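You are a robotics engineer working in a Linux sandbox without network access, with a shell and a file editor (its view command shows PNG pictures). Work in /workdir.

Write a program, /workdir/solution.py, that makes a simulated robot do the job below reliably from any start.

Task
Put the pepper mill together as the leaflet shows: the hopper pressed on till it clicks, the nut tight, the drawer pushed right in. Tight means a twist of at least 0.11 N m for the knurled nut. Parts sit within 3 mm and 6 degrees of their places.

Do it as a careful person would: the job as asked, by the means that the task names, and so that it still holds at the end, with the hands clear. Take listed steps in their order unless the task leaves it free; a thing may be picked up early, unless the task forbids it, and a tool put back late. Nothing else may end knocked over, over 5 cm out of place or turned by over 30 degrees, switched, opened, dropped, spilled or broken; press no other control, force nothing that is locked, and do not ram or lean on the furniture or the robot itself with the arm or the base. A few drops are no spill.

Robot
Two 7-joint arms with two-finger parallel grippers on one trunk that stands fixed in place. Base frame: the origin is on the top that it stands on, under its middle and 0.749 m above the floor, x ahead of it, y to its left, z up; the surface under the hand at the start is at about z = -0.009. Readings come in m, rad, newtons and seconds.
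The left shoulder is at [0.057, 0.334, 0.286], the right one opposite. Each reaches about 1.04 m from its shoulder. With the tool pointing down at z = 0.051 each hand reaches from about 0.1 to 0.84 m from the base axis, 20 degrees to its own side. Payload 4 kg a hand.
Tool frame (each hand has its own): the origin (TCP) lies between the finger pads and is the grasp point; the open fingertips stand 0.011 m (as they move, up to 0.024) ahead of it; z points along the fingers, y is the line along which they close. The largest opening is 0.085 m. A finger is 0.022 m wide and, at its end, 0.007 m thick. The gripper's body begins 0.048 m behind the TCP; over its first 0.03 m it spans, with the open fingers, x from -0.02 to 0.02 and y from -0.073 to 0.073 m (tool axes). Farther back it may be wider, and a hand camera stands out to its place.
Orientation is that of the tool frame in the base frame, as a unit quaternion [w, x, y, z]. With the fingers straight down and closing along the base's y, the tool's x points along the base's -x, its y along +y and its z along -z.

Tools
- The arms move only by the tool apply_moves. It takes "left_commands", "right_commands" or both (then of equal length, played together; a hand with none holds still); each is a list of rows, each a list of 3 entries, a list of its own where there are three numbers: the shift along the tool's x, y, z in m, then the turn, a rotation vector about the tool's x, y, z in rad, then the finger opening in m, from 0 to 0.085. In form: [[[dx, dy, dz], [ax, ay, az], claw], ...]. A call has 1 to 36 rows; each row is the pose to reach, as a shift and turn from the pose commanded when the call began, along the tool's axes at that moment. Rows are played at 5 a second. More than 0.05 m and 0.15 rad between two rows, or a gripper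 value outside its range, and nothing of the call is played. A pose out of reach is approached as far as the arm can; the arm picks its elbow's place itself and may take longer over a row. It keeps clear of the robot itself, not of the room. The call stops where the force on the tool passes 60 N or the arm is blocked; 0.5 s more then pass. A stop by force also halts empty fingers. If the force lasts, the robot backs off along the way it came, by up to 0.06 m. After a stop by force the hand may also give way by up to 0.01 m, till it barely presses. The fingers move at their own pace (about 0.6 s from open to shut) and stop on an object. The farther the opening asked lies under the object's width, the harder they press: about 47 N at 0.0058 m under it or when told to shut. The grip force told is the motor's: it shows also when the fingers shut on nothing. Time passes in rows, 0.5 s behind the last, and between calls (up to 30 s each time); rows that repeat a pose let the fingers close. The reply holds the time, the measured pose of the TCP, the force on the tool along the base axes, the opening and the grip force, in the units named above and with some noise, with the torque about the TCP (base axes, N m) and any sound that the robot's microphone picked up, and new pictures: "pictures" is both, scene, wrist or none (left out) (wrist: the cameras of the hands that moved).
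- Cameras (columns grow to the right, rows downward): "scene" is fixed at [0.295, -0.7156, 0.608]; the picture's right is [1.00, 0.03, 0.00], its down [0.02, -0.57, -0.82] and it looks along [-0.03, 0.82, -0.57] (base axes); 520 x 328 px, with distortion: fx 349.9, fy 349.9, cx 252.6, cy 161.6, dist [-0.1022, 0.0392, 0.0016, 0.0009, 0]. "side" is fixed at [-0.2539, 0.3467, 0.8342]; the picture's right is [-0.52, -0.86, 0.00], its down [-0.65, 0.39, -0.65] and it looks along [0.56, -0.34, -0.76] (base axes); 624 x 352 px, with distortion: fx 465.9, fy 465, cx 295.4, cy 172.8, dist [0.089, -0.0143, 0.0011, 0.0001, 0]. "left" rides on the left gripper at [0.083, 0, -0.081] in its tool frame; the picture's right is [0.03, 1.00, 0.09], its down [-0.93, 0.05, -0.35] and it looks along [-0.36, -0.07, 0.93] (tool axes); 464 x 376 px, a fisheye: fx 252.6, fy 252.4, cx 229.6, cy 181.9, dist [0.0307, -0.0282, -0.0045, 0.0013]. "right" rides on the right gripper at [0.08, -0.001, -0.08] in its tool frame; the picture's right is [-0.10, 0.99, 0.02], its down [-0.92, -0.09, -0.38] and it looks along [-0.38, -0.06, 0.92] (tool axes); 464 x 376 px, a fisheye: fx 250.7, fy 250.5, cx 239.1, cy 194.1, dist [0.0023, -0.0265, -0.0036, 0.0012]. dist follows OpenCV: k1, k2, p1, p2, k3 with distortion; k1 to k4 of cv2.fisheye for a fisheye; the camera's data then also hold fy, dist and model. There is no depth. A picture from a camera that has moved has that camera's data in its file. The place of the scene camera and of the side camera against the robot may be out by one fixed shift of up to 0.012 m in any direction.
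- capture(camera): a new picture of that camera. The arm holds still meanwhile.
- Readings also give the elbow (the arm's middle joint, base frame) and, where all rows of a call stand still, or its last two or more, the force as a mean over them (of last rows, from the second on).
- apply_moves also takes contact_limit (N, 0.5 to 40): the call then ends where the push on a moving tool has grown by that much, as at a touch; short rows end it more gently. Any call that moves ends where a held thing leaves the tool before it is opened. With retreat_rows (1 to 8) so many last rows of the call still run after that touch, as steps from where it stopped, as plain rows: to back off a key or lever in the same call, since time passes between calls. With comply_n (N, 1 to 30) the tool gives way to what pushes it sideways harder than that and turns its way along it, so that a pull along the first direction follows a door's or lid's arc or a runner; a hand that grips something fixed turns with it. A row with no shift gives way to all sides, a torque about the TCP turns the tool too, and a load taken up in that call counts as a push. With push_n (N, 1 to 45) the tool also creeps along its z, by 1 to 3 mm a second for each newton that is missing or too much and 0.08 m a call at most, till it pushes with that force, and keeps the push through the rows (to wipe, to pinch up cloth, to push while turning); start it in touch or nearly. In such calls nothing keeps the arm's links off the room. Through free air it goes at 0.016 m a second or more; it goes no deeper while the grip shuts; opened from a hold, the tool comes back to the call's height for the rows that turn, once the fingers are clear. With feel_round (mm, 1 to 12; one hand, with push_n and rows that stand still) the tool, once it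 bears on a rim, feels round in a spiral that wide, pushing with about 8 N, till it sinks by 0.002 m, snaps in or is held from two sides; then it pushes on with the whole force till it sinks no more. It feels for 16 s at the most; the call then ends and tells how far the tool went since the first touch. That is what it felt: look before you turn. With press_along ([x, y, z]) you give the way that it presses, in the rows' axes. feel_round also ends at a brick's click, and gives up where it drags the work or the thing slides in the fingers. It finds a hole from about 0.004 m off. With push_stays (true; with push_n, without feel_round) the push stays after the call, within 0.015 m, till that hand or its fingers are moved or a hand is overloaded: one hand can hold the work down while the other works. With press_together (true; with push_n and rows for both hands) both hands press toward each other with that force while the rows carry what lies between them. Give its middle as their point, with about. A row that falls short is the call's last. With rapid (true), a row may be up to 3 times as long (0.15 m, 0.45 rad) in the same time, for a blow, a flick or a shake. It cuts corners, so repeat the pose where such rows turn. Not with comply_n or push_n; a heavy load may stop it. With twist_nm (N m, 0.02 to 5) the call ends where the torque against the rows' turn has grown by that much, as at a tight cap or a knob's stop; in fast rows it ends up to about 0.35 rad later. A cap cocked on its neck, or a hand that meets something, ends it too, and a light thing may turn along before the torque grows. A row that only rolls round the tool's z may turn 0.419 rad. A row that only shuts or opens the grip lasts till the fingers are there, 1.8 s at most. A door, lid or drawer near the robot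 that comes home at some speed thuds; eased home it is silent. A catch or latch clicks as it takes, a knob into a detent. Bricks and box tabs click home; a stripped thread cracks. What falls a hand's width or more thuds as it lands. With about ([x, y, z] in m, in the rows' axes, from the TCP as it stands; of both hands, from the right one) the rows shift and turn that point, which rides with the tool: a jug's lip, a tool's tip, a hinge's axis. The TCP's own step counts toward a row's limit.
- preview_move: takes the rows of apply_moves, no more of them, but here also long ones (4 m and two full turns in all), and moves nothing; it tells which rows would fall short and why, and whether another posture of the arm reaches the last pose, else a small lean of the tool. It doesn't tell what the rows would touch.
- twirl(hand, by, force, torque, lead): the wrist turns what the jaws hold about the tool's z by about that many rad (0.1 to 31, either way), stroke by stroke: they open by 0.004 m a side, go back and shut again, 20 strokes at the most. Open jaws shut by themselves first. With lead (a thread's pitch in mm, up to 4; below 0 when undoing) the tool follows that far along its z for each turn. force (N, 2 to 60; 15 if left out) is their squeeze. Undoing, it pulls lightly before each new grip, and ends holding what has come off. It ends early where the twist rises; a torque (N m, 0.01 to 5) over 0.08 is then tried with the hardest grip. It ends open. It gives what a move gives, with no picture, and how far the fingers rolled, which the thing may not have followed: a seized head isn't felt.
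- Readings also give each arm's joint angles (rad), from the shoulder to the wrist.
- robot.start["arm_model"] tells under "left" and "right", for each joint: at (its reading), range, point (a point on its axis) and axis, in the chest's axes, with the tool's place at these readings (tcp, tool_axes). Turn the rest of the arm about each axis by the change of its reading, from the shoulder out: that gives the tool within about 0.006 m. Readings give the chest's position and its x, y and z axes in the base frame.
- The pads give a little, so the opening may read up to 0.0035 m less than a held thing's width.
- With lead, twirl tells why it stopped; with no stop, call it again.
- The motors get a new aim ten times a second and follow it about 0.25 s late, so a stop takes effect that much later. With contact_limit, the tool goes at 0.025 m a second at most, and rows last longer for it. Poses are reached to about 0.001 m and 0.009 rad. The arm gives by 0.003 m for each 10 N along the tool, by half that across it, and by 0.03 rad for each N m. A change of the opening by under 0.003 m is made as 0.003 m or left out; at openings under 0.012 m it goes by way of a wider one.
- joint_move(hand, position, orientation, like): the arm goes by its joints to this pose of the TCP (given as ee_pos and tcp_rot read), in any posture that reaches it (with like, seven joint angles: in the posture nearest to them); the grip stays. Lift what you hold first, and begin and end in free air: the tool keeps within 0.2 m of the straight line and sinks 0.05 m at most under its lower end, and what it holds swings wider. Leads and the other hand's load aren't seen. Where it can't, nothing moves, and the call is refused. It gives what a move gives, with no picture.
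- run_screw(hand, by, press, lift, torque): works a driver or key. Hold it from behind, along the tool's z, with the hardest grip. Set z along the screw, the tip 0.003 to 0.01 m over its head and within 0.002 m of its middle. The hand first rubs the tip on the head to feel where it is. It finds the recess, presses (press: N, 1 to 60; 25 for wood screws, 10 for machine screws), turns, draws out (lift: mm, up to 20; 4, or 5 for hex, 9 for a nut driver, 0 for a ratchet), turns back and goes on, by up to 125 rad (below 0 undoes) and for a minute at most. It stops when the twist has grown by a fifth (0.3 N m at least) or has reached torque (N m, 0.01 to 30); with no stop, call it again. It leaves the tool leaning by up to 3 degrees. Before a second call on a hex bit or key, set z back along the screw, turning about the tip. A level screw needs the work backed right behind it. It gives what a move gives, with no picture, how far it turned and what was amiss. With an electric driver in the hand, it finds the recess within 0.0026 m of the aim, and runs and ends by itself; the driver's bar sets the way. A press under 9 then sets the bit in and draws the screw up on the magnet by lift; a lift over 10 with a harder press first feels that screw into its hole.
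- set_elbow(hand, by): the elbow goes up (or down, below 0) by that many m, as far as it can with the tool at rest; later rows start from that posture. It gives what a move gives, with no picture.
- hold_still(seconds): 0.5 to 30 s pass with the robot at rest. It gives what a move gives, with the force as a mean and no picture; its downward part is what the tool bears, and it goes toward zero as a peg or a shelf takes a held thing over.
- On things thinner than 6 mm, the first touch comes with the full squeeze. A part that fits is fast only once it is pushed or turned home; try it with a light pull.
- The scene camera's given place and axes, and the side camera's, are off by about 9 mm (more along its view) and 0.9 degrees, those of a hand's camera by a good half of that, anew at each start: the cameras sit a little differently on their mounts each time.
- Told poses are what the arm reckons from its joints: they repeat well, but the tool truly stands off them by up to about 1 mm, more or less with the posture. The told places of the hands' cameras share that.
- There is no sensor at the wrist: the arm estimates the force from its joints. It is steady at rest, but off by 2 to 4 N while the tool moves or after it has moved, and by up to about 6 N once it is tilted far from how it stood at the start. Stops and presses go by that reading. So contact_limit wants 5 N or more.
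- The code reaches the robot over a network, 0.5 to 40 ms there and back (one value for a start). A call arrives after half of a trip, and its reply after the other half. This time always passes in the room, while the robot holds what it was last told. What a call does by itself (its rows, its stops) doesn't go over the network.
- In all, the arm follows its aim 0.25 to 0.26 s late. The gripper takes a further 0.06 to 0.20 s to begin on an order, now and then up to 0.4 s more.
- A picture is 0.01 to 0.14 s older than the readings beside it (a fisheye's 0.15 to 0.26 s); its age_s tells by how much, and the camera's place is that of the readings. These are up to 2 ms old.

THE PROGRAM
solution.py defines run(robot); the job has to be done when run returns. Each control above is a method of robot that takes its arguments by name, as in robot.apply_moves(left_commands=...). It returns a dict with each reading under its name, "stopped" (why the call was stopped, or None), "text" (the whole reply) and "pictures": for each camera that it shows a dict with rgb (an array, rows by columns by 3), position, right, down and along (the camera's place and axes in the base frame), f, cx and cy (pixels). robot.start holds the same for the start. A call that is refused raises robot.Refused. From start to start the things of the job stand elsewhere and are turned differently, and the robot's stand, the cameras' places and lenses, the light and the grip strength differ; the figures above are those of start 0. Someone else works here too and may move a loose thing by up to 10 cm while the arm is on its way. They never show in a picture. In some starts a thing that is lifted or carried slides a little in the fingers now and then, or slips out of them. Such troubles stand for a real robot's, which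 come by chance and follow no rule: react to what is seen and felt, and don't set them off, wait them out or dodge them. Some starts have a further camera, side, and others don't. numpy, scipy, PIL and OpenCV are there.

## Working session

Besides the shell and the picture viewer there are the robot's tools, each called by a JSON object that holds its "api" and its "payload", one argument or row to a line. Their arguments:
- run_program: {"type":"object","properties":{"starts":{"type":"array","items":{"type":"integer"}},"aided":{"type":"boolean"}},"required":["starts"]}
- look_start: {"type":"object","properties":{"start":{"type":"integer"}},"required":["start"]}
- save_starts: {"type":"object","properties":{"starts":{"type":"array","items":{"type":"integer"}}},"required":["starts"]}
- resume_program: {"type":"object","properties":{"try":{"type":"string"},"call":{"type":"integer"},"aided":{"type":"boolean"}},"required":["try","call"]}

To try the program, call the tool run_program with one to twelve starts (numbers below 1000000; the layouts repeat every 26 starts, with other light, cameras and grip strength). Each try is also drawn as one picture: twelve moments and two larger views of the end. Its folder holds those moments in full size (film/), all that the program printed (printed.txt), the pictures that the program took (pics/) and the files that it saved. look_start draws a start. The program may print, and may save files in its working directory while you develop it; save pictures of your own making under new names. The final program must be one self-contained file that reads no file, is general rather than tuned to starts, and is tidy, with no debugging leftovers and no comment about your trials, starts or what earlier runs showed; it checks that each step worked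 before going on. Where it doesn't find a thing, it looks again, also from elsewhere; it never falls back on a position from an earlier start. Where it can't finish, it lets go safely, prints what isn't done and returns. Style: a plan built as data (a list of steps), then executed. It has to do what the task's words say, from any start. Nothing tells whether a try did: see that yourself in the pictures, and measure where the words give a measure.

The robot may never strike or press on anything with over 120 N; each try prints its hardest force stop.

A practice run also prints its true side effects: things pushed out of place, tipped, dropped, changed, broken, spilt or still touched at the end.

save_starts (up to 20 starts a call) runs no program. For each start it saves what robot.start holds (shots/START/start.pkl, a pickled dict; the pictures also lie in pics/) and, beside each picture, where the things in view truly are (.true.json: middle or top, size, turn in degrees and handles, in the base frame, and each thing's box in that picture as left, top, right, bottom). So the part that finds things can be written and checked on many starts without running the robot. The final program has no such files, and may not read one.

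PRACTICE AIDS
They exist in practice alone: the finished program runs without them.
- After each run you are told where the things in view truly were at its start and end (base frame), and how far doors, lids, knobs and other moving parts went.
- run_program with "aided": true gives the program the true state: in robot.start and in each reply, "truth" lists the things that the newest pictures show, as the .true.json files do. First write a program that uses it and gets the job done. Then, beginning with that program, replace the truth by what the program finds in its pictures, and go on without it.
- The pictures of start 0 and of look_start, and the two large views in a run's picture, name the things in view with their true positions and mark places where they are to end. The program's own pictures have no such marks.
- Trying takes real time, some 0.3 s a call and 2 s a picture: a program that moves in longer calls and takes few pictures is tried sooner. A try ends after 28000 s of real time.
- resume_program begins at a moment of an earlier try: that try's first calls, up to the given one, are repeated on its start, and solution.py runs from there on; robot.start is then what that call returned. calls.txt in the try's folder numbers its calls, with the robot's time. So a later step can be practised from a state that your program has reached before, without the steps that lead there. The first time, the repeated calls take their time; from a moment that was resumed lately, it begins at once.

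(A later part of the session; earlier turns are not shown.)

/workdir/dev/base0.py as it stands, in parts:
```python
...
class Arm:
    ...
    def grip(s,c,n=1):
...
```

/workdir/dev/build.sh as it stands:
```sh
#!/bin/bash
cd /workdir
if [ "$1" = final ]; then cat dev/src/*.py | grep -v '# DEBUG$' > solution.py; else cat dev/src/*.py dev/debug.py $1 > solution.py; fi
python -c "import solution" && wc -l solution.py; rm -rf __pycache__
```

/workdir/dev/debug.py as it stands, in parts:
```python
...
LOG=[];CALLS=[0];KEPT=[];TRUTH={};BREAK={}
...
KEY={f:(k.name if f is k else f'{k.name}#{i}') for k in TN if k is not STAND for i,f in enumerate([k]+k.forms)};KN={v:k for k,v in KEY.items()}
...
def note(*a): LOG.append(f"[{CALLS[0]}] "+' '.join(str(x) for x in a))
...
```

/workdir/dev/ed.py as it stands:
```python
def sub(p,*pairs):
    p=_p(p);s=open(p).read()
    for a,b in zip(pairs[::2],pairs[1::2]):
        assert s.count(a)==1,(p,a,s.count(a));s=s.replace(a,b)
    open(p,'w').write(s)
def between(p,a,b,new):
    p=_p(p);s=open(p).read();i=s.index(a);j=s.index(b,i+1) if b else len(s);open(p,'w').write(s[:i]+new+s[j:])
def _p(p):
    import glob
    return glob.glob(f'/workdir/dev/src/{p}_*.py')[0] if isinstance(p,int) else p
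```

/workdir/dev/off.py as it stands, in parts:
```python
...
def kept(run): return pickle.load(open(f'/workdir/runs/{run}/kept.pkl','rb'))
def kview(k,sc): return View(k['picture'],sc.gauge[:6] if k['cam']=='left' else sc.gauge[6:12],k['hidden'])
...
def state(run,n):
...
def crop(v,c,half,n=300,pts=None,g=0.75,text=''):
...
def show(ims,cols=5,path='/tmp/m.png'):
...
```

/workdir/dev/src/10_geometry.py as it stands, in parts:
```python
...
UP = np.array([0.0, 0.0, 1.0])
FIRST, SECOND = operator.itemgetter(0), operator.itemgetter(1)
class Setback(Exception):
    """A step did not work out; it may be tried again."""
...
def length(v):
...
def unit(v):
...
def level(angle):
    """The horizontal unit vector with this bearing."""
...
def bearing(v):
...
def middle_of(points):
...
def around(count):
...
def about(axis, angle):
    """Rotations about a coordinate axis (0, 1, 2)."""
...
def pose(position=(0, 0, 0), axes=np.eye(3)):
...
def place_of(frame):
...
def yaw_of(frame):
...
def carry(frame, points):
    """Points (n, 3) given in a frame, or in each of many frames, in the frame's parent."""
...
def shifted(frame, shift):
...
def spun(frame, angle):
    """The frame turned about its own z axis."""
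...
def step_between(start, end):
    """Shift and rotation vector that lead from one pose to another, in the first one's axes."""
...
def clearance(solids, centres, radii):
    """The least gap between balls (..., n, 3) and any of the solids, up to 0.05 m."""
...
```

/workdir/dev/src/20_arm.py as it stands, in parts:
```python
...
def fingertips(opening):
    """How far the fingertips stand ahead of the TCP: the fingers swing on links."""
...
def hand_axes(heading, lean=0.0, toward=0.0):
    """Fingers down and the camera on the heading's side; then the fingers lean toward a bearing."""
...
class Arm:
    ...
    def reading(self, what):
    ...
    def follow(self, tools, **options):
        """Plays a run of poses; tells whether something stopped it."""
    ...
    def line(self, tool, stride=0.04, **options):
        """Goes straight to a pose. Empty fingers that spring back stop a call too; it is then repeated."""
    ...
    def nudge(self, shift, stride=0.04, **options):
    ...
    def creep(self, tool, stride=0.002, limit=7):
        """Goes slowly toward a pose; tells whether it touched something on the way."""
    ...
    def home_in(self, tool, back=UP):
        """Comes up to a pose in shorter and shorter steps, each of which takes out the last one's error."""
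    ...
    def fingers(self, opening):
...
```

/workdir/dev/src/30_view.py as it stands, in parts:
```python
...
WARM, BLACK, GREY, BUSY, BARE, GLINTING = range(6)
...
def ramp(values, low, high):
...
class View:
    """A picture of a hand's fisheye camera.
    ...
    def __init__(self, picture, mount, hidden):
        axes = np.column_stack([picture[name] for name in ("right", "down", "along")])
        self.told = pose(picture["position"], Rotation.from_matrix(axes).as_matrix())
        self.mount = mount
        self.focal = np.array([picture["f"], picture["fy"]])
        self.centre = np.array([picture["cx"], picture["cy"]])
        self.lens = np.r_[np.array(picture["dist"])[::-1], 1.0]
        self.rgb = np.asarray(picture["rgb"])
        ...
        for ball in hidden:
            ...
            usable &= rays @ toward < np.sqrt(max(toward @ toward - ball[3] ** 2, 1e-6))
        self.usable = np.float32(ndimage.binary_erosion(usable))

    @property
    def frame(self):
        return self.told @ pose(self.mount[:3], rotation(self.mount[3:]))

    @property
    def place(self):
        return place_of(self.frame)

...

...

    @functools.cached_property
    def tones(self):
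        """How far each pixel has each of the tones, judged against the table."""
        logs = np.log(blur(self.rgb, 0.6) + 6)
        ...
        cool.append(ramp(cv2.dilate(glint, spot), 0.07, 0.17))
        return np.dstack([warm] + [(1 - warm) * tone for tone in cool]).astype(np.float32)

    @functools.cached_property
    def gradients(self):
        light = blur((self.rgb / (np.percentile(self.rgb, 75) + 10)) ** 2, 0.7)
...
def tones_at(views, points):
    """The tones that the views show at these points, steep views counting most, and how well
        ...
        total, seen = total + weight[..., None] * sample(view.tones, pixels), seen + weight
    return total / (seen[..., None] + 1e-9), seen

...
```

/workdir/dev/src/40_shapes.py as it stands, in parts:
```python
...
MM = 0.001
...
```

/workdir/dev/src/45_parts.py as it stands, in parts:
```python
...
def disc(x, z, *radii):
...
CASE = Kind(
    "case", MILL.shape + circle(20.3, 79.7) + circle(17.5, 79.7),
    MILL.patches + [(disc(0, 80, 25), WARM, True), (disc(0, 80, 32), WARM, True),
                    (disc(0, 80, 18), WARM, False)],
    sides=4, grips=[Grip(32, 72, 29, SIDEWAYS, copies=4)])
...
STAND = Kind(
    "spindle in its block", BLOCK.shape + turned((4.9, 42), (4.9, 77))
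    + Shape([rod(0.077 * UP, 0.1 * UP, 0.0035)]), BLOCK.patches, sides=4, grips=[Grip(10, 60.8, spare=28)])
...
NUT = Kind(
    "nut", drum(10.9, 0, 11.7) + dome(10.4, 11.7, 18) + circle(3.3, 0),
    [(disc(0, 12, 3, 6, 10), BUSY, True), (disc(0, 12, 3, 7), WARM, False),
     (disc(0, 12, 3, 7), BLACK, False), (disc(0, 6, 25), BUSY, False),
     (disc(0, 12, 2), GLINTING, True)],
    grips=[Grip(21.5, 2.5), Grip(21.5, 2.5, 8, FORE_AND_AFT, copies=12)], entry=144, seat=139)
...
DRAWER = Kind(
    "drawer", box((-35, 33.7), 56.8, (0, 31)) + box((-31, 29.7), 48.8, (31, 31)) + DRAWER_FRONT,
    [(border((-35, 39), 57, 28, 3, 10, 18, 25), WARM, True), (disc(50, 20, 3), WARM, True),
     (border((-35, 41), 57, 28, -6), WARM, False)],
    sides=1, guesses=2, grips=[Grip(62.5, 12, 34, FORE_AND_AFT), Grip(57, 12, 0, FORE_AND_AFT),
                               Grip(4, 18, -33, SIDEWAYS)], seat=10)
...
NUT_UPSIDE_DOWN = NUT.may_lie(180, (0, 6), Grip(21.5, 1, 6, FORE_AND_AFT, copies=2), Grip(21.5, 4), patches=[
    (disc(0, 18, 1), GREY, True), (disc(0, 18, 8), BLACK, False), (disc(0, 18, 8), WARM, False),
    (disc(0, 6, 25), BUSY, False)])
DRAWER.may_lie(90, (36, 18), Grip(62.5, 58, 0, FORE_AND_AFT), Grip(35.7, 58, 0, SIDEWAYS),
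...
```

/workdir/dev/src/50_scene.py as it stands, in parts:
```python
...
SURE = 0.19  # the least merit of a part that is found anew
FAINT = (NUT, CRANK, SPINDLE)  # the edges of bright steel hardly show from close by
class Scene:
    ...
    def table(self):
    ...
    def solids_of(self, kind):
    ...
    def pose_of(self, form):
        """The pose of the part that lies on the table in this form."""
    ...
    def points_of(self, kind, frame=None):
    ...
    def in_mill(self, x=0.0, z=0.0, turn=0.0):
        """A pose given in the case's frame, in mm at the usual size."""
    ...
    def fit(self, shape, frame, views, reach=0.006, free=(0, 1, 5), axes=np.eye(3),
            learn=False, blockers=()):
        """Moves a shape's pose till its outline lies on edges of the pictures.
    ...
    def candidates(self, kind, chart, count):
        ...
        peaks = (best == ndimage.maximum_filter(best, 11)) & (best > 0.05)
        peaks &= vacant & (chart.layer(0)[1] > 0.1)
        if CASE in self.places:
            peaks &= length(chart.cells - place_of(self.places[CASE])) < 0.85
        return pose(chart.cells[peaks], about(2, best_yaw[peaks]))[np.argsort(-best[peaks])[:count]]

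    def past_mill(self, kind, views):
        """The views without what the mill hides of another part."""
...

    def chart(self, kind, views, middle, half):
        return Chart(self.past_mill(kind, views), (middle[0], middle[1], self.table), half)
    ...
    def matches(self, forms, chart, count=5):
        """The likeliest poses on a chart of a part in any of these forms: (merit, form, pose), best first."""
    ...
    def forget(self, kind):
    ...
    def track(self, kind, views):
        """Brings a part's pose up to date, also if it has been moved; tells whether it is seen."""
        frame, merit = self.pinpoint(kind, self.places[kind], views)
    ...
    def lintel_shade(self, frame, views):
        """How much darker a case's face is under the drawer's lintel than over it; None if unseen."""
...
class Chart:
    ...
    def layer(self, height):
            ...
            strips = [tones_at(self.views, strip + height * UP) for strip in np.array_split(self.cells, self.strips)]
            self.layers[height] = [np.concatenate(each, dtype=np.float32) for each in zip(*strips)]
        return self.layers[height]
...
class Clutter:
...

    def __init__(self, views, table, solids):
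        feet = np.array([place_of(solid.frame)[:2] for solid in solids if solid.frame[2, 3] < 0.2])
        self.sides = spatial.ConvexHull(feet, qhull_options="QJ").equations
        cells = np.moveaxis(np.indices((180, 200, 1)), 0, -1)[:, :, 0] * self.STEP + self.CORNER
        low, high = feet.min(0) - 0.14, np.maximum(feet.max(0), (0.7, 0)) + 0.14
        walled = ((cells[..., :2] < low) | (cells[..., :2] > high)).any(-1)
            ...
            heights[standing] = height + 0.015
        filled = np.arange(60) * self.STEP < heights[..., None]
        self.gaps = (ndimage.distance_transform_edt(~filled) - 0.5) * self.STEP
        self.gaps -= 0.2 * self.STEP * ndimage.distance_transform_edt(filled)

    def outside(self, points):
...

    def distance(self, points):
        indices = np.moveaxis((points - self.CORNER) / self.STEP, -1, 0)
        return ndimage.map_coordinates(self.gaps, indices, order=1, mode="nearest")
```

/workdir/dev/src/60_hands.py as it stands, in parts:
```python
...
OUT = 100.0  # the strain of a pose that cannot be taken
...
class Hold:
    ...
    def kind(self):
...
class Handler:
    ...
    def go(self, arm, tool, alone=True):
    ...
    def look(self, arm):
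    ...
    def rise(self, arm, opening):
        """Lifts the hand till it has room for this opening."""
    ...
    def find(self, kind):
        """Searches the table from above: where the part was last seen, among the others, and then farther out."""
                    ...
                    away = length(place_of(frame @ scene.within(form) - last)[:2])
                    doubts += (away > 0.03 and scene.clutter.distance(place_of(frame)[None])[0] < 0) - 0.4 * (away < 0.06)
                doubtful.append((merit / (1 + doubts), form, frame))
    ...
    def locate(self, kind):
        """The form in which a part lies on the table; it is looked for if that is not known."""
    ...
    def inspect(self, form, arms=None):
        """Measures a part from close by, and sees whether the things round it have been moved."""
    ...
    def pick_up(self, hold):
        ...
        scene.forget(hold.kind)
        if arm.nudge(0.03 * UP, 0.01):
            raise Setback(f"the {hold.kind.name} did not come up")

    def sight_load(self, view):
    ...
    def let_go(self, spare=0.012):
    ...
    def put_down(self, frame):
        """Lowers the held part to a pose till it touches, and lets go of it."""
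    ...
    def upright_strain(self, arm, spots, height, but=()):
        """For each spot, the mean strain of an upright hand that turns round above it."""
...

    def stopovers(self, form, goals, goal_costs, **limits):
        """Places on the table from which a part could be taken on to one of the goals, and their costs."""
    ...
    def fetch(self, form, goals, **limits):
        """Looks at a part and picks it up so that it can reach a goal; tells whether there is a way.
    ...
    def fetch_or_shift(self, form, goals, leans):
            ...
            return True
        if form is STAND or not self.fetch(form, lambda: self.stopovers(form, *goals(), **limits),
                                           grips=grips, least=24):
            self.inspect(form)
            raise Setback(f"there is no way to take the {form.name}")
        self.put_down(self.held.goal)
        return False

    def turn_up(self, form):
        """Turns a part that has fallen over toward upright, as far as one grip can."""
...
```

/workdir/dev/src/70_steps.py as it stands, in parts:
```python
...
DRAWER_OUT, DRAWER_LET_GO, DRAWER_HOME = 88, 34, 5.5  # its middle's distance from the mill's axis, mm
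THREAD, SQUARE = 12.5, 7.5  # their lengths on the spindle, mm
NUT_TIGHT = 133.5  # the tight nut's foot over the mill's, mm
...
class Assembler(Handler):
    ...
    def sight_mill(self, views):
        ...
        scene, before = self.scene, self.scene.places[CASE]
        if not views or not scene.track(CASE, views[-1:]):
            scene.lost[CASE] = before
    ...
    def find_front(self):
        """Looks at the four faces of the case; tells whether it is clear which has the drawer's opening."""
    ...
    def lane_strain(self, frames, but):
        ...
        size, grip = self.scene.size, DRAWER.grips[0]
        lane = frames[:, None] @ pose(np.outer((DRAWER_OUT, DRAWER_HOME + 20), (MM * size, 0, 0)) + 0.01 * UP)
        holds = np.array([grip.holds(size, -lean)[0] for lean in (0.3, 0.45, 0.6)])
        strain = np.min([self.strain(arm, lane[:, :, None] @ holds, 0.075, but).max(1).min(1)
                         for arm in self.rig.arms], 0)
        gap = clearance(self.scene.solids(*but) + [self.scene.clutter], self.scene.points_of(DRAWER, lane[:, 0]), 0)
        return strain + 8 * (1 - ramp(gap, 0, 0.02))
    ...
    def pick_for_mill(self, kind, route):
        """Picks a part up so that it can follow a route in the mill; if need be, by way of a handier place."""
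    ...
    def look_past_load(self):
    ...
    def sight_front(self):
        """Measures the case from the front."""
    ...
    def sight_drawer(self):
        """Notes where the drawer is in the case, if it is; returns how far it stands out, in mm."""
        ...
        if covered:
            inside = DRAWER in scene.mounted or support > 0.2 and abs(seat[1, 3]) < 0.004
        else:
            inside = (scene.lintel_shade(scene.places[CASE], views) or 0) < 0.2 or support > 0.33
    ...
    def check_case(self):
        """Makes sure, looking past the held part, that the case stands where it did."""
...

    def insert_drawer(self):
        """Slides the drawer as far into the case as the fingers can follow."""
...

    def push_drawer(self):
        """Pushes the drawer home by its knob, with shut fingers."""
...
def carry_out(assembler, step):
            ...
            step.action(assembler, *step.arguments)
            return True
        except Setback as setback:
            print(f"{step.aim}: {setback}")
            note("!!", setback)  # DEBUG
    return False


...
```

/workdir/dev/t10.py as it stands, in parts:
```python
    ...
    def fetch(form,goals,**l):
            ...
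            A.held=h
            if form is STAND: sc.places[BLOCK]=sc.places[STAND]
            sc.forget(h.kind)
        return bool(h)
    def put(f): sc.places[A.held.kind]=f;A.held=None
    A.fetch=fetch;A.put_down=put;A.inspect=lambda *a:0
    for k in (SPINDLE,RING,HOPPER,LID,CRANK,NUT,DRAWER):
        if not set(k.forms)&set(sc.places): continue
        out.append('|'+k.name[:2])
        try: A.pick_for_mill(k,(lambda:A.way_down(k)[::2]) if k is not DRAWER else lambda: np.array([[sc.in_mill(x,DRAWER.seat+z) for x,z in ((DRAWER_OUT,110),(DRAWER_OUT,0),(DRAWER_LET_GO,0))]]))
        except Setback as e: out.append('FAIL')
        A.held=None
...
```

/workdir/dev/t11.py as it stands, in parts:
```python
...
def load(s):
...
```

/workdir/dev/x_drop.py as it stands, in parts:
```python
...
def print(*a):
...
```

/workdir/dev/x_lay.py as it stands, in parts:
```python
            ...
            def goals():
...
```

View /tmp/m.png

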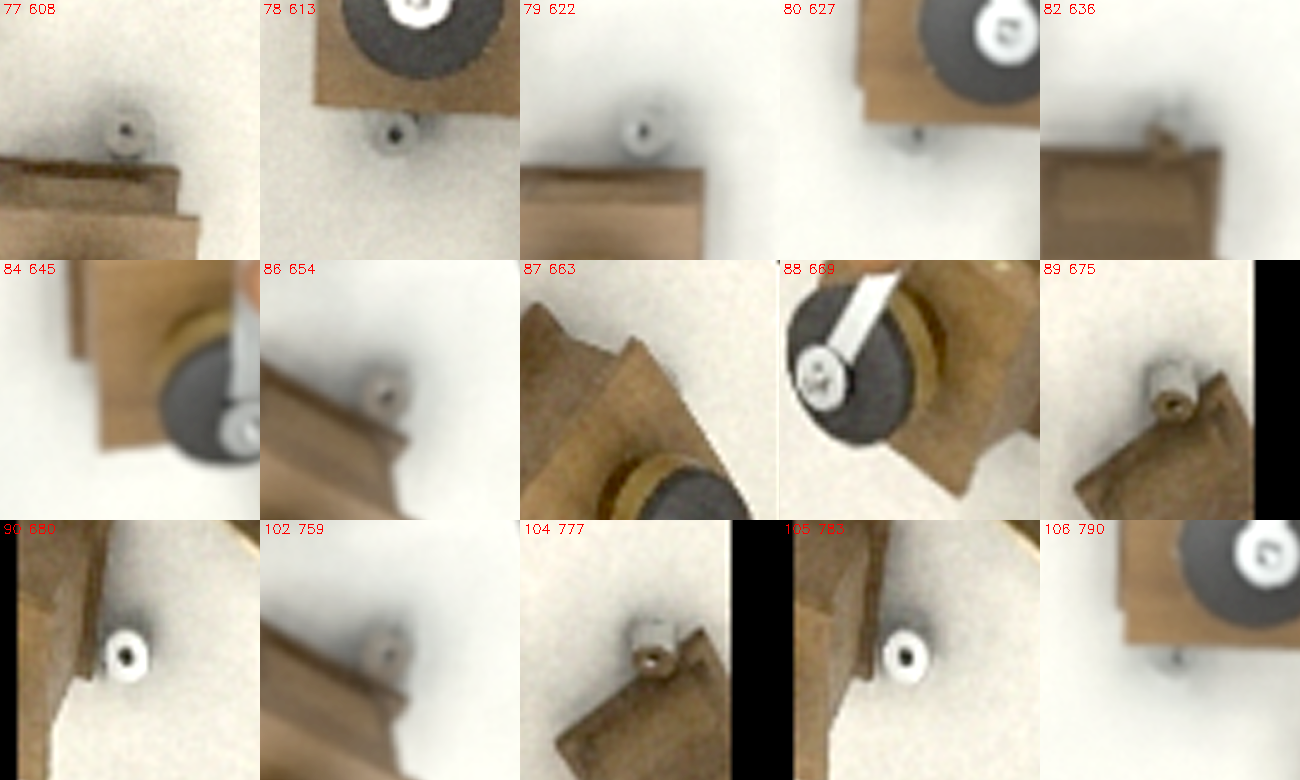

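```bash
cd /workdir/dev; cat > /tmp/a.py <<'E'
exec(open('/workdir/dev/off.py').read())
K=kept('045_start50');A,sc=state('045_start50',11);sc.forget(NUT);t=K[-1]['truth'];c=np.array(t['knurled nut']['centre'])
for idx in ((77,78),(79,80)):
    views=[kview(K[i],sc) for i in idx]
    ch=sc.chart(NUT,views,(0.36,-0.09),0.33)
    print([(round(m,3),KEY[f],(p[:2,3]-c[:2]).round(3).tolist()) for m,f,p in sc.matches(NUT.forms,ch)])
    for form in NUT.forms:
        f=pose((c[0],c[1],sc.table));out=[]
        for points,tone,shows in form.patches:
            out.append((tone,shows,round(tones_at(ch.views,carry(f,points*sc.size))[0][:,tone].mean(),2)))
        print(KEY[form],out,sc.fit(form.shape,f,views)[1])
show([crop(kview(K[i],sc),(0.12,-0.32,0),0.06,260) for i in range(91,100)])
# resting tilts of the nut in all runs
import collections
for f in sorted(glob.glob('/workdir/runs/0[34]*/kept.pkl')):
    K=pickle.load(open(f,'rb'));s=[]
    for k in K:
        n=k['truth'].get('knurled nut')
        if n and n['centre'][2]<0.02 and not k['held'] and n['tilt']>10 and n['tilt'] not in s: s.append(n['tilt'])
    if s: print(f[14:25],s)
E
python /tmp/a.py
```

```text
[(0.051, 'nut#3', [-0.259, -0.185]), (0.046, 'nut#3', [-0.252, -0.275]), (0.02, 'nut#2', [0.118, -0.018]), (0.016, 'nut#3', [-0.034, -0.324]), (0.006, 'nut', [0.122, -0.022]), (0.005, 'nut#2', [0.117, -0.038]), (0.0, 'nut', [0.115, -0.014]), (0.0, 'nut', [0.292, -0.319]), (0.0, 'nut#3', [-0.334, 0.144]), (0.0, 'nut#3', [0.012, -0.04])]
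nut [(3, True, 0.98), (0, False, 0.0), (1, False, 0.42), (3, False, 0.44), (5, True, 0.0)] 0.3308559518058786
nut#2 [(3, True, 1.0), (3, False, 0.45), (0, False, 0.0), (1, False, 0.56), (5, True, 0.0)] 0.1887615782247392
nut#3 [(2, True, 1.0), (1, False, 0.29), (0, False, 0.0), (3, False, 0.44)] 0.39481832611187195
[(0.053, 'nut#3', [0.068, -0.111]), (0.028, 'nut#3', [0.081, -0.103]), (0.023, 'nut#3', [-0.252, -0.279]), (0.007, 'nut#2', [-0.006, -0.009]), (0.002, 'nut#3', [-0.021, -0.123]), (0.0, 'nut', [-0.009, -0.005]), (0.0, 'nut#3', [0.013, -0.045])]
nut [(3, True, 0.95), (0, False, 0.0), (1, False, 0.19), (3, False, 0.48), (5, True, 0.04)] 0.18597137914867948
nut#2 [(3, True, 0.96), (3, False, 0.53), (0, False, 0.0), (1, False, 0.3), (5, True, 0.11)] 0.17840047176406115
nut#3 [(2, True, 1.0), (1, False, 0.07), (0, False, 0.0), (3, False, 0.48)] 0.22589649492323752
032_start1/ [180, 90]
039_start38 [86]
041_start36 [180, 86]
044_start43 [86]
045_start50 [153]
```

View /tmp/m.png

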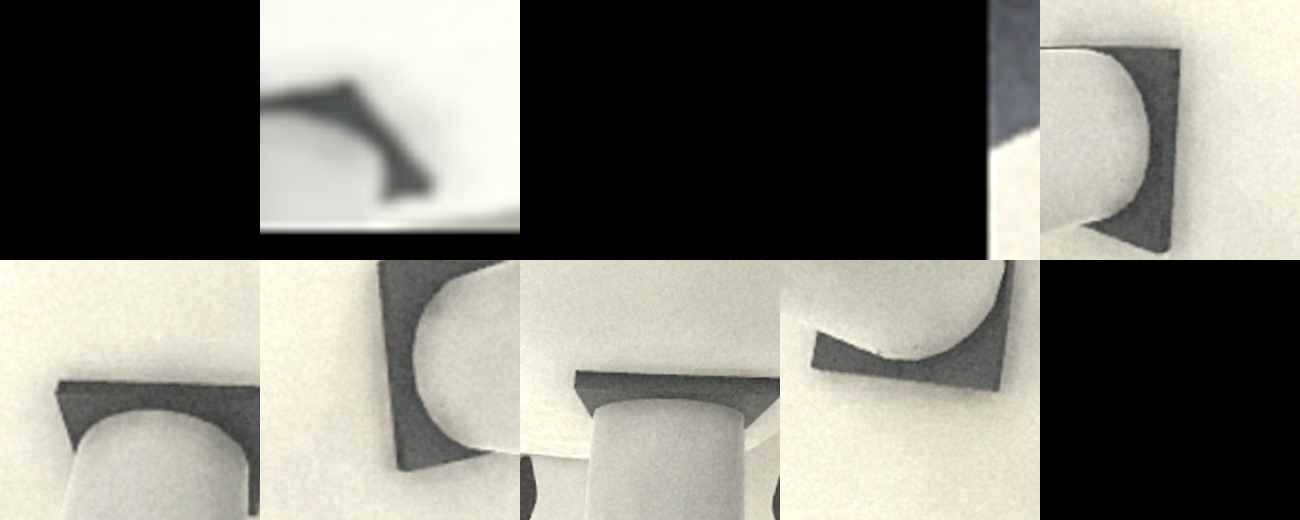

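```bash
cd /workdir/dev; cat > x_drawer.py <<'E'
def experiment(A):
    sc=A.scene
    A.sight_front()
    A.pick_for_mill(DRAWER, lambda: np.array([[sc.in_mill(x, DRAWER.seat + z) for x, z in ((DRAWER_OUT, 110), (DRAWER_OUT, 0), (DRAWER_LET_GO, 0))]]))
    hold, arm = A.held, A.held.arm
    def tool(x,z,y=0): return sc.in_mill(x, DRAWER.seat + z) @ pose((0,y*MM,0)) @ hold.tool
    A.go(arm, tool(DRAWER_OUT, 110));A.go(arm, tool(DRAWER_OUT, 12));A.look_past_load()
    def case(): return np.array(TRUTH['pepper mill case']['centre'])
    def trial(z,y):
        c=case();arm.home_in(tool(78,z,y));e=step_between(sc.in_mill(78,DRAWER.seat),hold.frame)
        s=arm.creep(tool(69,z,y),0.003);f=step_between(sc.in_mill(69,DRAWER.seat),hold.frame);A.look(arm)
        d=case()-c;sc.places[CASE]=shifted(sc.places[CASE],d*(1,1,0))
        print(z,y,'at',(f[0]*1000).round(1),np.degrees(f[1]).round(1),s,'moved',round(length(d)*1000),TRUTH['pepper mill case']['yaw'],TRUTH['pepper drawer']['tilt'])
        arm.line(tool(78,z,y),0.005)
    for z,y in ((1,1),(1,0),(1,2),(1,3),(1,-1),(2,1),(3,1),(0,1)): trial(z,y)
    arm.home_in(tool(78, 7));arm.creep(tool(78, -3), 0.001, 6);print('floor',(arm.tool - tool(78, 0))[2, 3] / MM,arm.reading('contact_force'))
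    arm.line(tool(80,10),0.005);A.look_past_load();print(LOG[-1])
    for z,y in ((1,1),(2,1),(1,0)): trial(z,y)
E
./resume.sh runs/045_start55 14 14 dev/x_drawer.py
```

```text
2378 solution.py
call 798
```

{"api": "resume_program", "payload": {
  "try": "045_start55",
  "call": 798,
  "aided": true
}}

```text
start 55: the program ran to its end; ended at 1478 s after 169 calls; force stops 0; side effects: mill drawer is still touched; picture: runs/046_start55/film.png
truly, at the start (base frame, m): pepper mill case middle [0.246, -0.098, 0.035], turned 106.0 degrees; grinder spindle middle [0.185, -0.241, 0.048], turned -74.0 degrees; burr ring middle [0.36, 0.119, 0.003], turned -75.0 degrees; hopper lid middle [0.378, -0.102, -0.001], turned -26.0 degrees; crank middle [0.288, -0.316, 0.01], turned -179.0 degrees; pepper drawer middle [0.187, 0.015, 0.012], turned -5.0 degrees; brass hopper middle [0.059, 0.149, 0.01], turned -94.0 degrees; knurled nut middle [0.078, -0.06, 0.002], turned 107.0 degrees; pillar candle middle [0.349, -0.391, 0.028], turned -44.0 degrees; pepper mill leaflet middle [0.548, -0.072, 0.132], turned -86.0 degrees; brass finial middle [0.272, -0.387, 0.003], turned -82.0 degrees; brass finial middle [0.277, -0.461, 0.003], turned -85.0 degrees; wide pane middle [0.243, -0.525, 0.051], turned 3.0 degrees; brass finial middle [0.218, -0.398, 0.003], turned -74.0 degrees; brass finial middle [0.227, -0.466, 0.003], turned -85.0 degrees; wide pane middle [0.245, -0.564, 0.051], turned 3.0 degrees
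truly, at the end (base frame, m): pepper mill case middle [0.284, -0.028, 0.035], turned 148.0 degrees; grinder spindle middle [0.284, -0.028, 0.094], turned -122.0 degrees; burr ring middle [0.285, -0.028, 0.077], turned -1.0 degrees; hopper lid middle [0.284, -0.028, 0.117], turned 20.0 degrees; crank middle [0.257, -0.011, 0.139], turned 147.0 degrees; pepper drawer middle [0.334, 0.052, 0.023], turned 148.0 degrees; brass hopper middle [0.284, -0.028, 0.094], turned -17.0 degrees; knurled nut middle [0.283, -0.028, 0.142], turned 53.0 degrees; pepper mill leaflet middle [0.548, -0.072, 0.132], turned -86.0 degrees; spindle block middle [0.185, -0.241, 0.003], turned -80.0 degrees
1 1 at [0.4 1.5 1.9] [-0.1 -0.  -0.2] False moved 4 149.0 0
1 0 at [-0.2 -0.5  0.6] [-0.  -0.   0.1] False moved 0 149.0 0
1 2 at [0.8 2.9 1.3] [0.1 0.  0.1] False moved 2 151.0 0
1 3 at [0.6 2.9 1.6] [-0.   0.2  0.1] False moved 2 152.0 0
1 -1 at [ 1.3 -1.5  0.8] [ 0.  -0.   0.4] False moved 4 149.0 0
2 1 at [0.1 1.1 2.6] [0.3 0.1 0.1] False moved 4 148.0 0
3 1 at [0.4 0.4 3.3] [-0.2  0.1  0.1] False moved 4 148.0 0
0 1 at [0.1 1.  0.2] [0.  0.1 0.2] False moved 0 148.0 0
floor -1.4377794423104453 [ 1.  -0.1 -0.1]
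[946] load drawer 0.2 -0.0 0.62 0.62
1 1 at [-0.2  0.8  1.1] [-0.1 -0.  -0.1] False moved 0 148.0 0
2 1 at [2.  1.  2.6] [0.2 0.  0.4] False moved 2 148.0 0
1 0 at [-0.2 -0.3  1.5] [ 0.1 -0.1 -0.1] False moved 0 148.0 0
```

```bash
cd /workdir/dev; cat > /tmp/e.py <<'E'
exec(open('/workdir/dev/ed.py').read())
between(70,'''    def insert_drawer(self):''','''    def push_drawer(self):''','''    def drawer_tool(self, x, z, y=0.0, turn=0.0):
        """The tool's pose with the held drawer in its lane (in mm), turned about a rear corner."""
        corner = pose(np.array([-35, 28.4, 0]) * MM * self.scene.size)
        frame = self.scene.in_mill(x, DRAWER.seat + z) @ pose((0, y * MM, 0))
        return spun(frame @ corner, turn) @ np.linalg.inv(corner) @ self.held.tool

    def thread_drawer(self):
        """Sets the held drawer's rear on the sill and works it in, one corner first."""
        arm, tool = self.held.arm, self.drawer_tool
        arm.home_in(tool(78, 7, *THREADING[0][1:]))
        arm.creep(tool(78, -3, *THREADING[0][1:]), 0.001, 6)
        floor = (arm.tool - tool(78, 0))[2, 3] / MM + 0.8
        note("floor", floor, self.rig.reply["stopped"] is not None)  # DEBUG
        for x, y, turn in THREADING:
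            if arm.creep(tool(x, floor, y, turn), 0.003, 10):
                raise Setback("the drawer does not slide in")

    def insert_drawer(self):
        """Slides the drawer as far into the case as the fingers can follow."""
        scene = self.scene
        if DRAWER in scene.lost:
            self.sight_drawer()
        if DRAWER in scene.mounted:
            return
        self.locate(DRAWER)
        lane_strain = functools.partial(self.lane_strain, but=(CASE, DRAWER))
        if lane_strain(scene.places[CASE][None]) > 12:
            self.shove(CASE, yaw_of(scene.places[CASE]) + around(4), lane_strain)
            self.find(CASE)
        views = self.sight_front()
        note("front", scene.lintel_shade(scene.places[CASE], views))  # DEBUG
        if (scene.lintel_shade(scene.places[CASE], views) or 1) < 0.15:
            self.find_front()
        self.pick_for_mill(DRAWER, lambda: np.array([[scene.in_mill(x, DRAWER.seat + z) for x, z in (
            (DRAWER_OUT, 110), (DRAWER_OUT, 0), (DRAWER_LET_GO, 0))]]))
        hold, arm = self.held, self.held.arm
        self.go(arm, self.drawer_tool(DRAWER_OUT, 110))
        self.check_case()
        self.go(arm, self.drawer_tool(DRAWER_OUT, 12))
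        self.look_past_load()
        try:
            self.thread_drawer()
        except Setback:
            if len(arm.load):
                arm.line(self.drawer_tool(DRAWER_OUT, 1), 0.005)
            raise
        self.let_go()
        scene.mounted[DRAWER] = np.linalg.inv(scene.places[CASE]) @ hold.frame
        arm.nudge(0.03 * scene.places[CASE][:3, 0] - 0.04 * arm.tool[:3, 2], 0.012)

''')
sub(70,'''THREAD, SQUARE =''','''THREADING = [(77, -4, 0.15), (68, -4, 0.15), (68, 3, 0.15), (66, 3, 0.0), (56, 0, 0.0),
             (DRAWER_LET_GO, 0, 0.0)]  # the drawer's way in: that distance, the shift aside and the turn
THREAD, SQUARE =''',
'''        lane = frames[:, None] @ pose(np.outer((DRAWER_OUT, DRAWER_HOME + 20), (MM * size, 0, 0)) + 0.01 * UP)
        holds = np.array([grip.holds(size, -lean)[0] for lean in (0.3, 0.45, 0.6)])
        strain = np.min([self.strain(arm, lane[:, :, None] @ holds, 0.075, but).max(1).min(1)
                         for arm in self.rig.arms], 0)
''','''        stations = np.outer((DRAWER_OUT, DRAWER_HOME + 20, DRAWER_OUT + 35), (MM * size, 0, 0))
        lane = frames[:, None] @ pose(stations + 0.01 * UP)
        holds = np.array([grip.holds(size, -lean)[0] for lean in (0.3, 0.45, 0.6)])
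        strain = np.array([self.strain(arm, lane[:, :, None] @ holds, 0.075, but) for arm in self.rig.arms])
        strain = (strain[:, :, :2].max(2) + strain[:, :, 2].clip(None, 3)).min((0, 2))
''',
'''        if not views or not scene.track(CASE, views[-1:]):''','''        if not views or scene.track(CASE, views[-1:]) < 0.3:''',
'''            inside = DRAWER in scene.mounted or support > 0.2 and abs(seat[1, 3]) < 0.004
''','''            inside = covered < 50 and (DRAWER in scene.mounted or support > 0.2 and abs(seat[1, 3]) < 0.004)
''')
sub(50,'''        """Brings a part's pose up to date, also if it has been moved; tells whether it is seen."""''',
'''        """Brings a part's pose up to date, also if it has been moved; returns the merit, 0 if it is not seen."""''',
'''            return True
        if merit < (0.04 if kind.part in FAINT else 0.12):
            return False
        self.places[kind] = frame
        return True
''','''            return SURE
        if merit < (0.04 if kind.part in FAINT else 0.12):
            return 0
        self.places[kind] = frame
        return merit
''','''        peaks &= vacant & (chart.layer(0)[1] > 0.1)
''','''        peaks &= vacant & (chart.layer(0)[1] > 0.1)
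        if kind.part in self.lost:
            best *= 1 + ramp(length((chart.cells - place_of(self.lost[kind.part]))[..., :2]), 0.2, 0.05)
''')
sub(45,'''    (disc(0, 18, 1), GREY, True), (disc(0, 18, 8), BLACK, False), (disc(0, 18, 8), WARM, False),
    (disc(0, 6, 25), BUSY, False)])''','''    (disc(0, 18, 1), GREY, True), (disc(0, 18, 4), BUSY, True), (disc(0, 18, 8), BLACK, False),
    (disc(0, 18, 8), WARM, False), (disc(0, 6, 25), BUSY, False)])''')
sub(60,'''        if arm.nudge(0.03 * UP, 0.01):
            raise Setback(f"the {hold.kind.name} did not come up")
''','''        if hold.kind is not CASE and clearance(scene.solids_of(CASE), carry(arm.tool, points), 0) < 0.003:
            arm.creep(shifted(arm.tool, 0.025 * level(bearing(place_of(hold.source - scene.places[CASE])))))
        if arm.nudge(0.03 * UP, 0.01):
            raise Setback(f"the {hold.kind.name} did not come up")
''','''    def stopovers(self''','''    def shove(self, form, bearings, cost_at):
        """Pushes a thing along the table with shut fingers, on one of the bearings, to where it costs least."""
        scene, frame, options = self.scene, self.scene.places[form], [(OUT / 2, None, None, None)]
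        points, solids = scene.points_of(form), scene.solids(form) + [scene.clutter]
        middle, gap = np.r_[middle_of(points)[:2], scene.table], min(clearance(solids, points, 0), 0)
        roll, lean, toward = (grid.ravel() for grid in np.meshgrid(around(4), (0.1, 0.4, 0.7), around(8)))
        for way, far in itertools.product(level(bearings), (0.03, 0.06, 0.1)):
            lane = np.linspace(0.2, 1, 5)[:, None, None] * far * way
            if clearance(solids, points + lane, 0).min() > gap - 0.003:
                tips = middle + (((points - middle) @ way).min() - 0.016) * way + np.outer(0.002 + 0.01 * lean, UP)
                tools = pose(tips, hand_axes(bearing(way) + roll, lean, bearing(way) + toward))
                tools = tools @ pose(-fingertips(0) * UP)
                cost = cost_at(shifted(frame, lane[-1])) + 10 * far + 2 * lean + np.abs(np.cos(roll))
                for arm in self.rig.arms:
                    total = cost + self.strain(arm, shifted(tools, lane), 0, [form]).max(0)
                    total += self.strain(arm, shifted(tools, [[0 * UP], [0.06 * UP]]), 0).max(0)
                    options.append((total.min(), arm, tools[total.argmin()], far * way))
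        cost, arm, tool, shift = min(options, key=FIRST)
        note("shove", form.name, cost, arm and arm.name, shift)  # DEBUG
        if not arm:
            raise Setback(f"there is no room to move the {form.name}")
        arm.fingers(0)
        self.go(arm, shifted(tool, 0.04 * UP))
        scene.lost[form.part] = scene.pose_of(form)
        arm.home_in(tool)
        arm.creep(shifted(tool, shift + 0.008 * unit(shift)), 0.004, 15)
        scene.places[form] = shifted(frame, shift)
        arm.nudge(-0.01 * unit(shift), 0.005)
        arm.nudge(0.06 * UP, 0.015)

    def awkwardness(self, form, frames):
        """For poses of a part on the table, the strain of the hand that reaches it best."""
        return np.min([self.upright_strain(arm, place_of(frames), 0.03, [form]) for arm in self.rig.arms], 0) * 3

    def stopovers(self''',
'''        if form is STAND or not self.fetch(form, lambda: self.stopovers(form, *goals(), **limits),
                                           grips=grips, least=24):
            self.inspect(form)
            raise Setback(f"there is no way to take the {form.name}")
        self.put_down(self.held.goal)
        return False
''','''        if form is STAND:
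            self.inspect(form)
            raise Setback(f"there is no way to take the {form.name}")
        if self.fetch(form, lambda: self.stopovers(form, *goals(), **limits), grips=grips, least=24):
            self.put_down(self.held.goal)
        else:
            self.inspect(form)
            self.shove(form, yaw_of(self.scene.places[CASE]) + around(16), functools.partial(self.awkwardness, form))
        return False
''')
E
python /tmp/e.py; grep -n "def push_drawer" src/70_steps.py; cat > /tmp/a.py <<'E'
exec(open('/workdir/dev/off.py').read())
K=kept('045_start50');A,sc=state('045_start50',11);sc.forget(NUT);t=K[-1]['truth'];c=np.array(t['knurled nut']['centre']);sc.lost[NUT]=pose((0.36,-0.09,0.2))
for idx in ((77,78),(79,80),(94,95,96,97)):
    views=[kview(K[i],sc) for i in idx]
    ch=sc.chart(NUT,views,(0.36,-0.09),0.33)
    print([(float(round(m,3)),KEY[f],(p[:2,3]-c[:2]).round(3).tolist()) for m,f,p in sc.matches(NUT.forms,ch)][:5])
sc.forget(NUT);F=NUT_UPSIDE_DOWN;sc.places[F]=pose((c[0],c[1],sc.table))
def t(f):
    t0=time.time()
    try: f()
    except Exception as e: print(repr(e)[:80],LOG[-2:],round(time.time()-t0,1))
t(lambda:A.turn_up(F))
t(lambda:A.shove(F,yaw_of(sc.places[CASE]) + around(16), functools.partial(A.awkwardness, F)))
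A,sc=state('045_start59',14)
t(A.insert_drawer)
for r in sorted(glob.glob('/workdir/runs/04[0-5]*/states.pkl')):
    try: A,sc=state(r,14)
    except Exception: continue
    print(r[14:25],A.lane_strain(sc.places[CASE][None],(CASE,DRAWER)),end='; ')
E
python /tmp/a.py
```

```text
464:    def push_drawer(self):
[(0.075, 'nut#3', [-0.252, -0.195]), (0.043, 'nut#3', [-0.001, -0.022]), (0.04, 'nut#3', [-0.007, 0.003]), (0.034, 'nut#3', [0.009, -0.035]), (0.02, 'nut#2', [0.118, -0.018])]
[(0.095, 'nut#3', [-0.001, -0.002]), (0.043, 'nut#3', [-0.253, -0.269]), (0.032, 'nut#3', [-0.25, -0.19]), (0.019, 'nut#3', [0.0, -0.029]), (0.015, 'nut#3', [0.001, 0.006])]
[(0.065, 'nut#3', [-0.255, -0.197]), (0.047, 'nut#3', [-0.102, -0.132]), (0.044, 'nut#3', [-0.103, 0.113]), (0.031, 'nut#3', [-0.055, -0.153]), (0.016, 'nut', [-0.065, -0.156])]
AttributeError("'Fake' object has no attribute 'Refused'") ['[0] search nut [[0.02, 0.01], [0.01, 0.0], [0.07, 0.05]]', "[0] hold nut ('left', 0.8, 21.5, 1.5) 2.71"] 0.2
AttributeError("'Fake' object has no attribute 'Refused'") ["[0] hold nut ('left', 0.8, 21.5, 1.5) 2.71", '[0] shove nut 4.478721626608989 left [0.  0.1 0. ]'] 1.1
AttributeError("'Fake' object has no attribute 'Refused'") ['[0] shove nut 4.478721626608989 left [0.  0.1 0. ]', '[0] shove case 6.156324579912846 right [-0.05  0.03  0.  ]'] 0.2
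041_start34 [0.]; 041_start35 [0.]; 041_start36 [0.36]; 042_start40 [0.97]; 042_start42 [0.]; 044_start39 [0.]; 044_start41 [0.]; 044_start44 [0.]; 044_start45 [0.]; 045_start48 [0.]; 045_start49 [9.16]; 045_start55 [0.]; 045_start56 [0.]; 045_start57 [0.]; 045_start58 [0.]; 045_start59 [113.25]; 
```

```bash
cd /workdir/dev; cat > /tmp/e.py <<'E'
exec(open('/workdir/dev/ed.py').read())
sub(10,'''    def distance(self, points):
''','''    @property
    def corners(self):
        return carry(self.frame, np.array(list(itertools.product((-1, 1), repeat=3))) * self.half)

    def distance(self, points):
''')
between(50,'''    def past_mill(self''','''    def chart(self''','''    def unblocked(self, kind, views):
        """The views without what the arms' foot plates and the mill hide of a part."""
        covers = [solid.corners for solid in self.fixed if solid.half[2] < 0.02]
        if kind is not CASE and CASE in self.places:
            covers.append(self.points_of(CASE))
        return [functools.reduce(View.without, covers, view) for view in views]

''')
sub(60,'''- 0.4 * (away < 0.06)''','''- 0.6 * (away < 0.07)''')
E
python /tmp/e.py; sed -i 's/past_mill/unblocked/g' src/*.py; python /tmp/a.py 2>&1 | head -3; python /tmp/mem.py 045_start48 | tail -4
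cat > x_drawer.py <<'E'
def experiment(A):
    sc=A.scene
    A.sight_front()
    A.pick_for_mill(DRAWER, lambda: np.array([[sc.in_mill(x, DRAWER.seat + z) for x, z in ((DRAWER_OUT, 110), (DRAWER_OUT, 0), (DRAWER_LET_GO, 0))]]))
    hold, arm = A.held, A.held.arm
    tool=A.drawer_tool
    A.go(arm, tool(DRAWER_OUT, 110));A.go(arm, tool(DRAWER_OUT, 12));A.look_past_load()
    def case():
        t=TRUTH['pepper mill case'];return pose((*t['centre'][:2],sc.table),about(2,np.radians(t['yaw']-90)))
    for y in (0,3.5,-3.5,2,-2,5,-5):
        c=case();sc.places[CASE]=c@pose((0,y*MM,0))
        try: A.thread_drawer()
        except Setback as e: print(e)
        f=[l for l in LOG if 'floor' in l][-1];A.look(arm);d=step_between(c,case())
        print(y,f,(d[0]*1000).round(1),np.degrees(d[1][2]).round(1))
        arm.line(tool(80,0),0.005);arm.line(tool(DRAWER_OUT,12),0.01);A.look(arm)
E
./resume.sh runs/045_start55 14 14 dev/x_drawer.py
```

```text
[(0.043, 'nut#3', [-0.001, -0.022]), (0.04, 'nut#3', [-0.007, 0.003]), (0.034, 'nut#3', [0.009, -0.035]), (0.02, 'nut#2', [0.118, -0.018]), (0.015, 'nut#3', [-0.034, -0.324])]
[(0.095, 'nut#3', [-0.001, -0.002]), (0.027, 'nut#3', [0.081, -0.103]), (0.019, 'nut#3', [0.0, -0.029]), (0.015, 'nut#3', [0.001, 0.006]), (0.014, 'nut', [0.148, -0.041])]
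[(0.097, 'nut#3', [-0.253, -0.279]), (0.047, 'nut#3', [-0.102, -0.132]), (0.044, 'nut#3', [-0.103, 0.113]), (0.031, 'nut#3', [-0.055, -0.153]), (0.016, 'nut', [-0.065, -0.156])]
crank4 375 375 17.4
burr ring5 399 399 18.2
nut5 399 399 18.7
clutter 563 514 19.4
2431 solution.py
call 798
```

{"api": "resume_program", "payload": {
  "try": "045_start55",
  "call": 798,
  "aided": true
}}

```text
start 55: the program ran to its end; ended at 1530 s after 190 calls; force stops 0; side effects: mill drawer is still touched; picture: runs/047_start55/film.png
truly, at the start (base frame, m): pepper mill case middle [0.246, -0.098, 0.035], turned 106.0 degrees; grinder spindle middle [0.185, -0.241, 0.048], turned -74.0 degrees; burr ring middle [0.36, 0.119, 0.003], turned -75.0 degrees; hopper lid middle [0.378, -0.102, -0.001], turned -26.0 degrees; crank middle [0.288, -0.316, 0.01], turned -179.0 degrees; pepper drawer middle [0.187, 0.015, 0.012], turned -5.0 degrees; brass hopper middle [0.059, 0.149, 0.01], turned -94.0 degrees; knurled nut middle [0.078, -0.06, 0.002], turned 107.0 degrees; pillar candle middle [0.349, -0.391, 0.028], turned -44.0 degrees; pepper mill leaflet middle [0.548, -0.072, 0.132], turned -86.0 degrees; brass finial middle [0.272, -0.387, 0.003], turned -82.0 degrees; brass finial middle [0.277, -0.461, 0.003], turned -85.0 degrees; wide pane middle [0.243, -0.525, 0.051], turned 3.0 degrees; brass finial middle [0.218, -0.398, 0.003], turned -74.0 degrees; brass finial middle [0.227, -0.466, 0.003], turned -85.0 degrees; wide pane middle [0.245, -0.564, 0.051], turned 3.0 degrees
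truly, at the end (base frame, m): pepper mill case middle [0.293, -0.023, 0.035], turned 147.0 degrees; hopper lid middle [0.293, -0.023, 0.117], turned 19.0 degrees; crank middle [0.266, -0.006, 0.139], turned 147.0 degrees; pepper drawer middle [0.35, 0.074, 0.036], turned 150.0 degrees; brass hopper middle [0.293, -0.023, 0.094], turned -18.0 degrees; knurled nut middle [0.292, -0.022, 0.142], turned 51.0 degrees; pepper mill leaflet middle [0.548, -0.072, 0.132], turned -86.0 degrees; spindle block middle [0.185, -0.241, 0.003], turned -80.0 degrees
0 [888] floor 0.0927136735216404 False [-0.5  0.8  0. ] 0.0
3.5 [903] floor -0.7072863264783618 False [-0.2  2.2  0. ] 2.0
-3.5 [918] floor -1.1072863264783732 False [-0.7 -2.7  0. ] -2.0
2 [933] floor -1.407286326478361 False [-0.5  0.8  0. ] 1.0
-2 [948] floor -1.9072863264783753 False [-1.2 -1.9  0. ] -1.0
5 [963] floor -1.9072863264783615 False [-0.7  3.1  0. ] 2.0
-5 [978] floor -2.1072863264783743 False [-10.9  -5.1   0. ] -4.0
```

```bash
cd /workdir/dev; cat > /tmp/e.py <<'E'
exec(open('/workdir/dev/ed.py').read())
sub(30,'''        self.usable = np.float32(ndimage.binary_erosion(usable))
''','''        self.usable = np.float32(ndimage.binary_erosion(usable))
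        self.tones, self.gradients = self.judge_tones(), self.judge_gradients()
''','''    @functools.cached_property
    def tones(self):
        """How far each pixel has each of the tones, judged against the table."""''','''    def judge_tones(self):
        """How far each pixel has each of the tones, from 0 to 255, judged against the table."""''',
'''        return np.dstack([warm] + [(1 - warm) * tone for tone in cool]).astype(np.float32)

    @functools.cached_property
    def gradients(self):''','''        return np.uint8(255.5 * np.dstack([warm] + [(1 - warm) * tone for tone in cool]))

    def judge_gradients(self):''',
'''    return total / (seen[..., None] + 1e-9), seen''','''    return total / 255 / (seen[..., None] + 1e-9), seen''')
sub(50,'''        filled = np.arange(60) * self.STEP < heights[..., None]
        self.gaps = (ndimage.distance_transform_edt(~filled) - 0.5) * self.STEP
        self.gaps -= 0.2 * self.STEP * ndimage.distance_transform_edt(filled)
''','''        tops, rungs, gap, depth = np.round(heights / self.STEP), np.arange(60), np.inf, np.inf
        for top in np.unique(tops):
            gap = np.minimum(gap, reach(tops < top, rungs + 1 - top)) if top else gap
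            depth = np.minimum(depth, reach(tops > top, top - rungs))
        self.gaps = (gap - 0.5 - 0.2 * depth) * self.STEP
''','''    def __init__(self, views, table, solids):
''','''    def __init__(self, views, table, solids):
        def reach(region, rise):
            return np.hypot(ndimage.distance_transform_edt(region)[..., None], rise.clip(0), dtype=np.float32)

''','''np.concatenate(each, dtype=np.float32)''','''np.concatenate(each, dtype=np.float16)''')
E
python /tmp/e.py; grep -n "\.tones" src/*; cat >> /tmp/mem.py <<'E'
old=pickle.load(open(f'/workdir/runs/{sys.argv[1]}/states.pkl','rb'))
print(np.percentile(np.abs(old['clutter']['gaps']-sc.clutter.gaps),(50,90,99,100)),sc.clutter.gaps.dtype)
print({k.name:((f-old[1]['places'][KEY[k]])[:2,3]*1000) for k,f in sc.places.items()})
E
python /tmp/mem.py 045_start48
```

```text
src/30_view.py:48:        self.tones, self.gradients = self.judge_tones(), self.judge_gradients()
src/30_view.py:137:        total, seen = total + weight[..., None] * sample(view.tones, pixels), seen + weight
start 84 84 0.4
80
kept 125 92 0.4
views 210 197 1.0
calib 240 211 3.1
1783 1301
boards 262 238 3.2
lidNone 274 208 4.6
caseNone 275 209 8.3
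drawer3 296 296 12.9
spindle in its block3 296 296 13.9
hopper3 296 296 14.5
crank4 302 302 18.4
burr ring5 308 308 19.2
nut5 308 308 19.7
clutter 321 321 20.1
[0.   0.   0.01 0.06] float32
{'lid': array([0., 0.]), 'case': array([0., 0.]), 'drawer': array([0., 0.]), 'spindle in its block': array([-0.,  0.]), 'hopper': array([ 0., -0.]), 'crank': array([0., 0.]), 'burr ring': array([0., 0.]), 'nut': array([-0.,  0.])}
```

```bash
cd /workdir/dev; ./resume.sh runs/045_start59 14
```

```text
2419 solution.py
call 850
```

{"api": "resume_program", "payload": {
  "try": "045_start59",
  "call": 850,
  "aided": true
}}

```text
start 59: the program ran to its end; ended at 1604 s after 123 calls; force stops 0; side effects: none; picture: runs/048_start59/film.png
truly, at the start (base frame, m): pepper mill case middle [0.303, -0.189, 0.03], turned 21.0 degrees; grinder spindle middle [0.16, -0.107, 0.042], turned -9.0 degrees; burr ring middle [0.091, 0.035, 0.0], turned -88.0 degrees; hopper lid middle [0.3, -0.048, -0.005], turned 126.0 degrees; crank middle [0.086, -0.215, 0.007], turned 22.0 degrees; pepper drawer middle [0.176, -0.002, 0.008], turned 47.0 degrees; brass hopper middle [0.233, 0.214, 0.007], turned 142.0 degrees; knurled nut middle [0.107, 0.183, -0.001], turned 128.0 degrees; pillar candle middle [0.337, -0.393, 0.023], turned -53.0 degrees; wide pane middle [0.221, -0.468, 0.055], turned 3.0 degrees; wide pane middle [0.223, -0.512, 0.055], turned 3.0 degrees; pepper mill leaflet middle [0.505, -0.114, 0.116], turned -81.0 degrees; narrow pane middle [0.226, -0.556, 0.055], turned 3.0 degrees; narrow pane middle [0.228, -0.6, 0.055], turned 3.0 degrees; brass finial middle [0.219, -0.414, 0.0], turned -87.0 degrees; brass finial middle [0.247,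 -0.327, 0.0], turned -64.0 degrees
truly, at the end (base frame, m): pepper mill case middle [0.262, -0.175, 0.03], turned 146.0 degrees; grinder spindle middle [0.262, -0.175, 0.086], turned -34.0 degrees; burr ring middle [0.262, -0.175, 0.07], turned -19.0 degrees; hopper lid middle [0.262, -0.175, 0.109], turned -170.0 degrees; crank middle [0.237, -0.158, 0.129], turned 146.0 degrees; pepper drawer middle [0.271, -0.162, 0.018], turned 146.0 degrees; brass hopper middle [0.262, -0.175, 0.087], turned -42.0 degrees; knurled nut middle [0.261, -0.175, 0.132], turned -85.0 degrees
```

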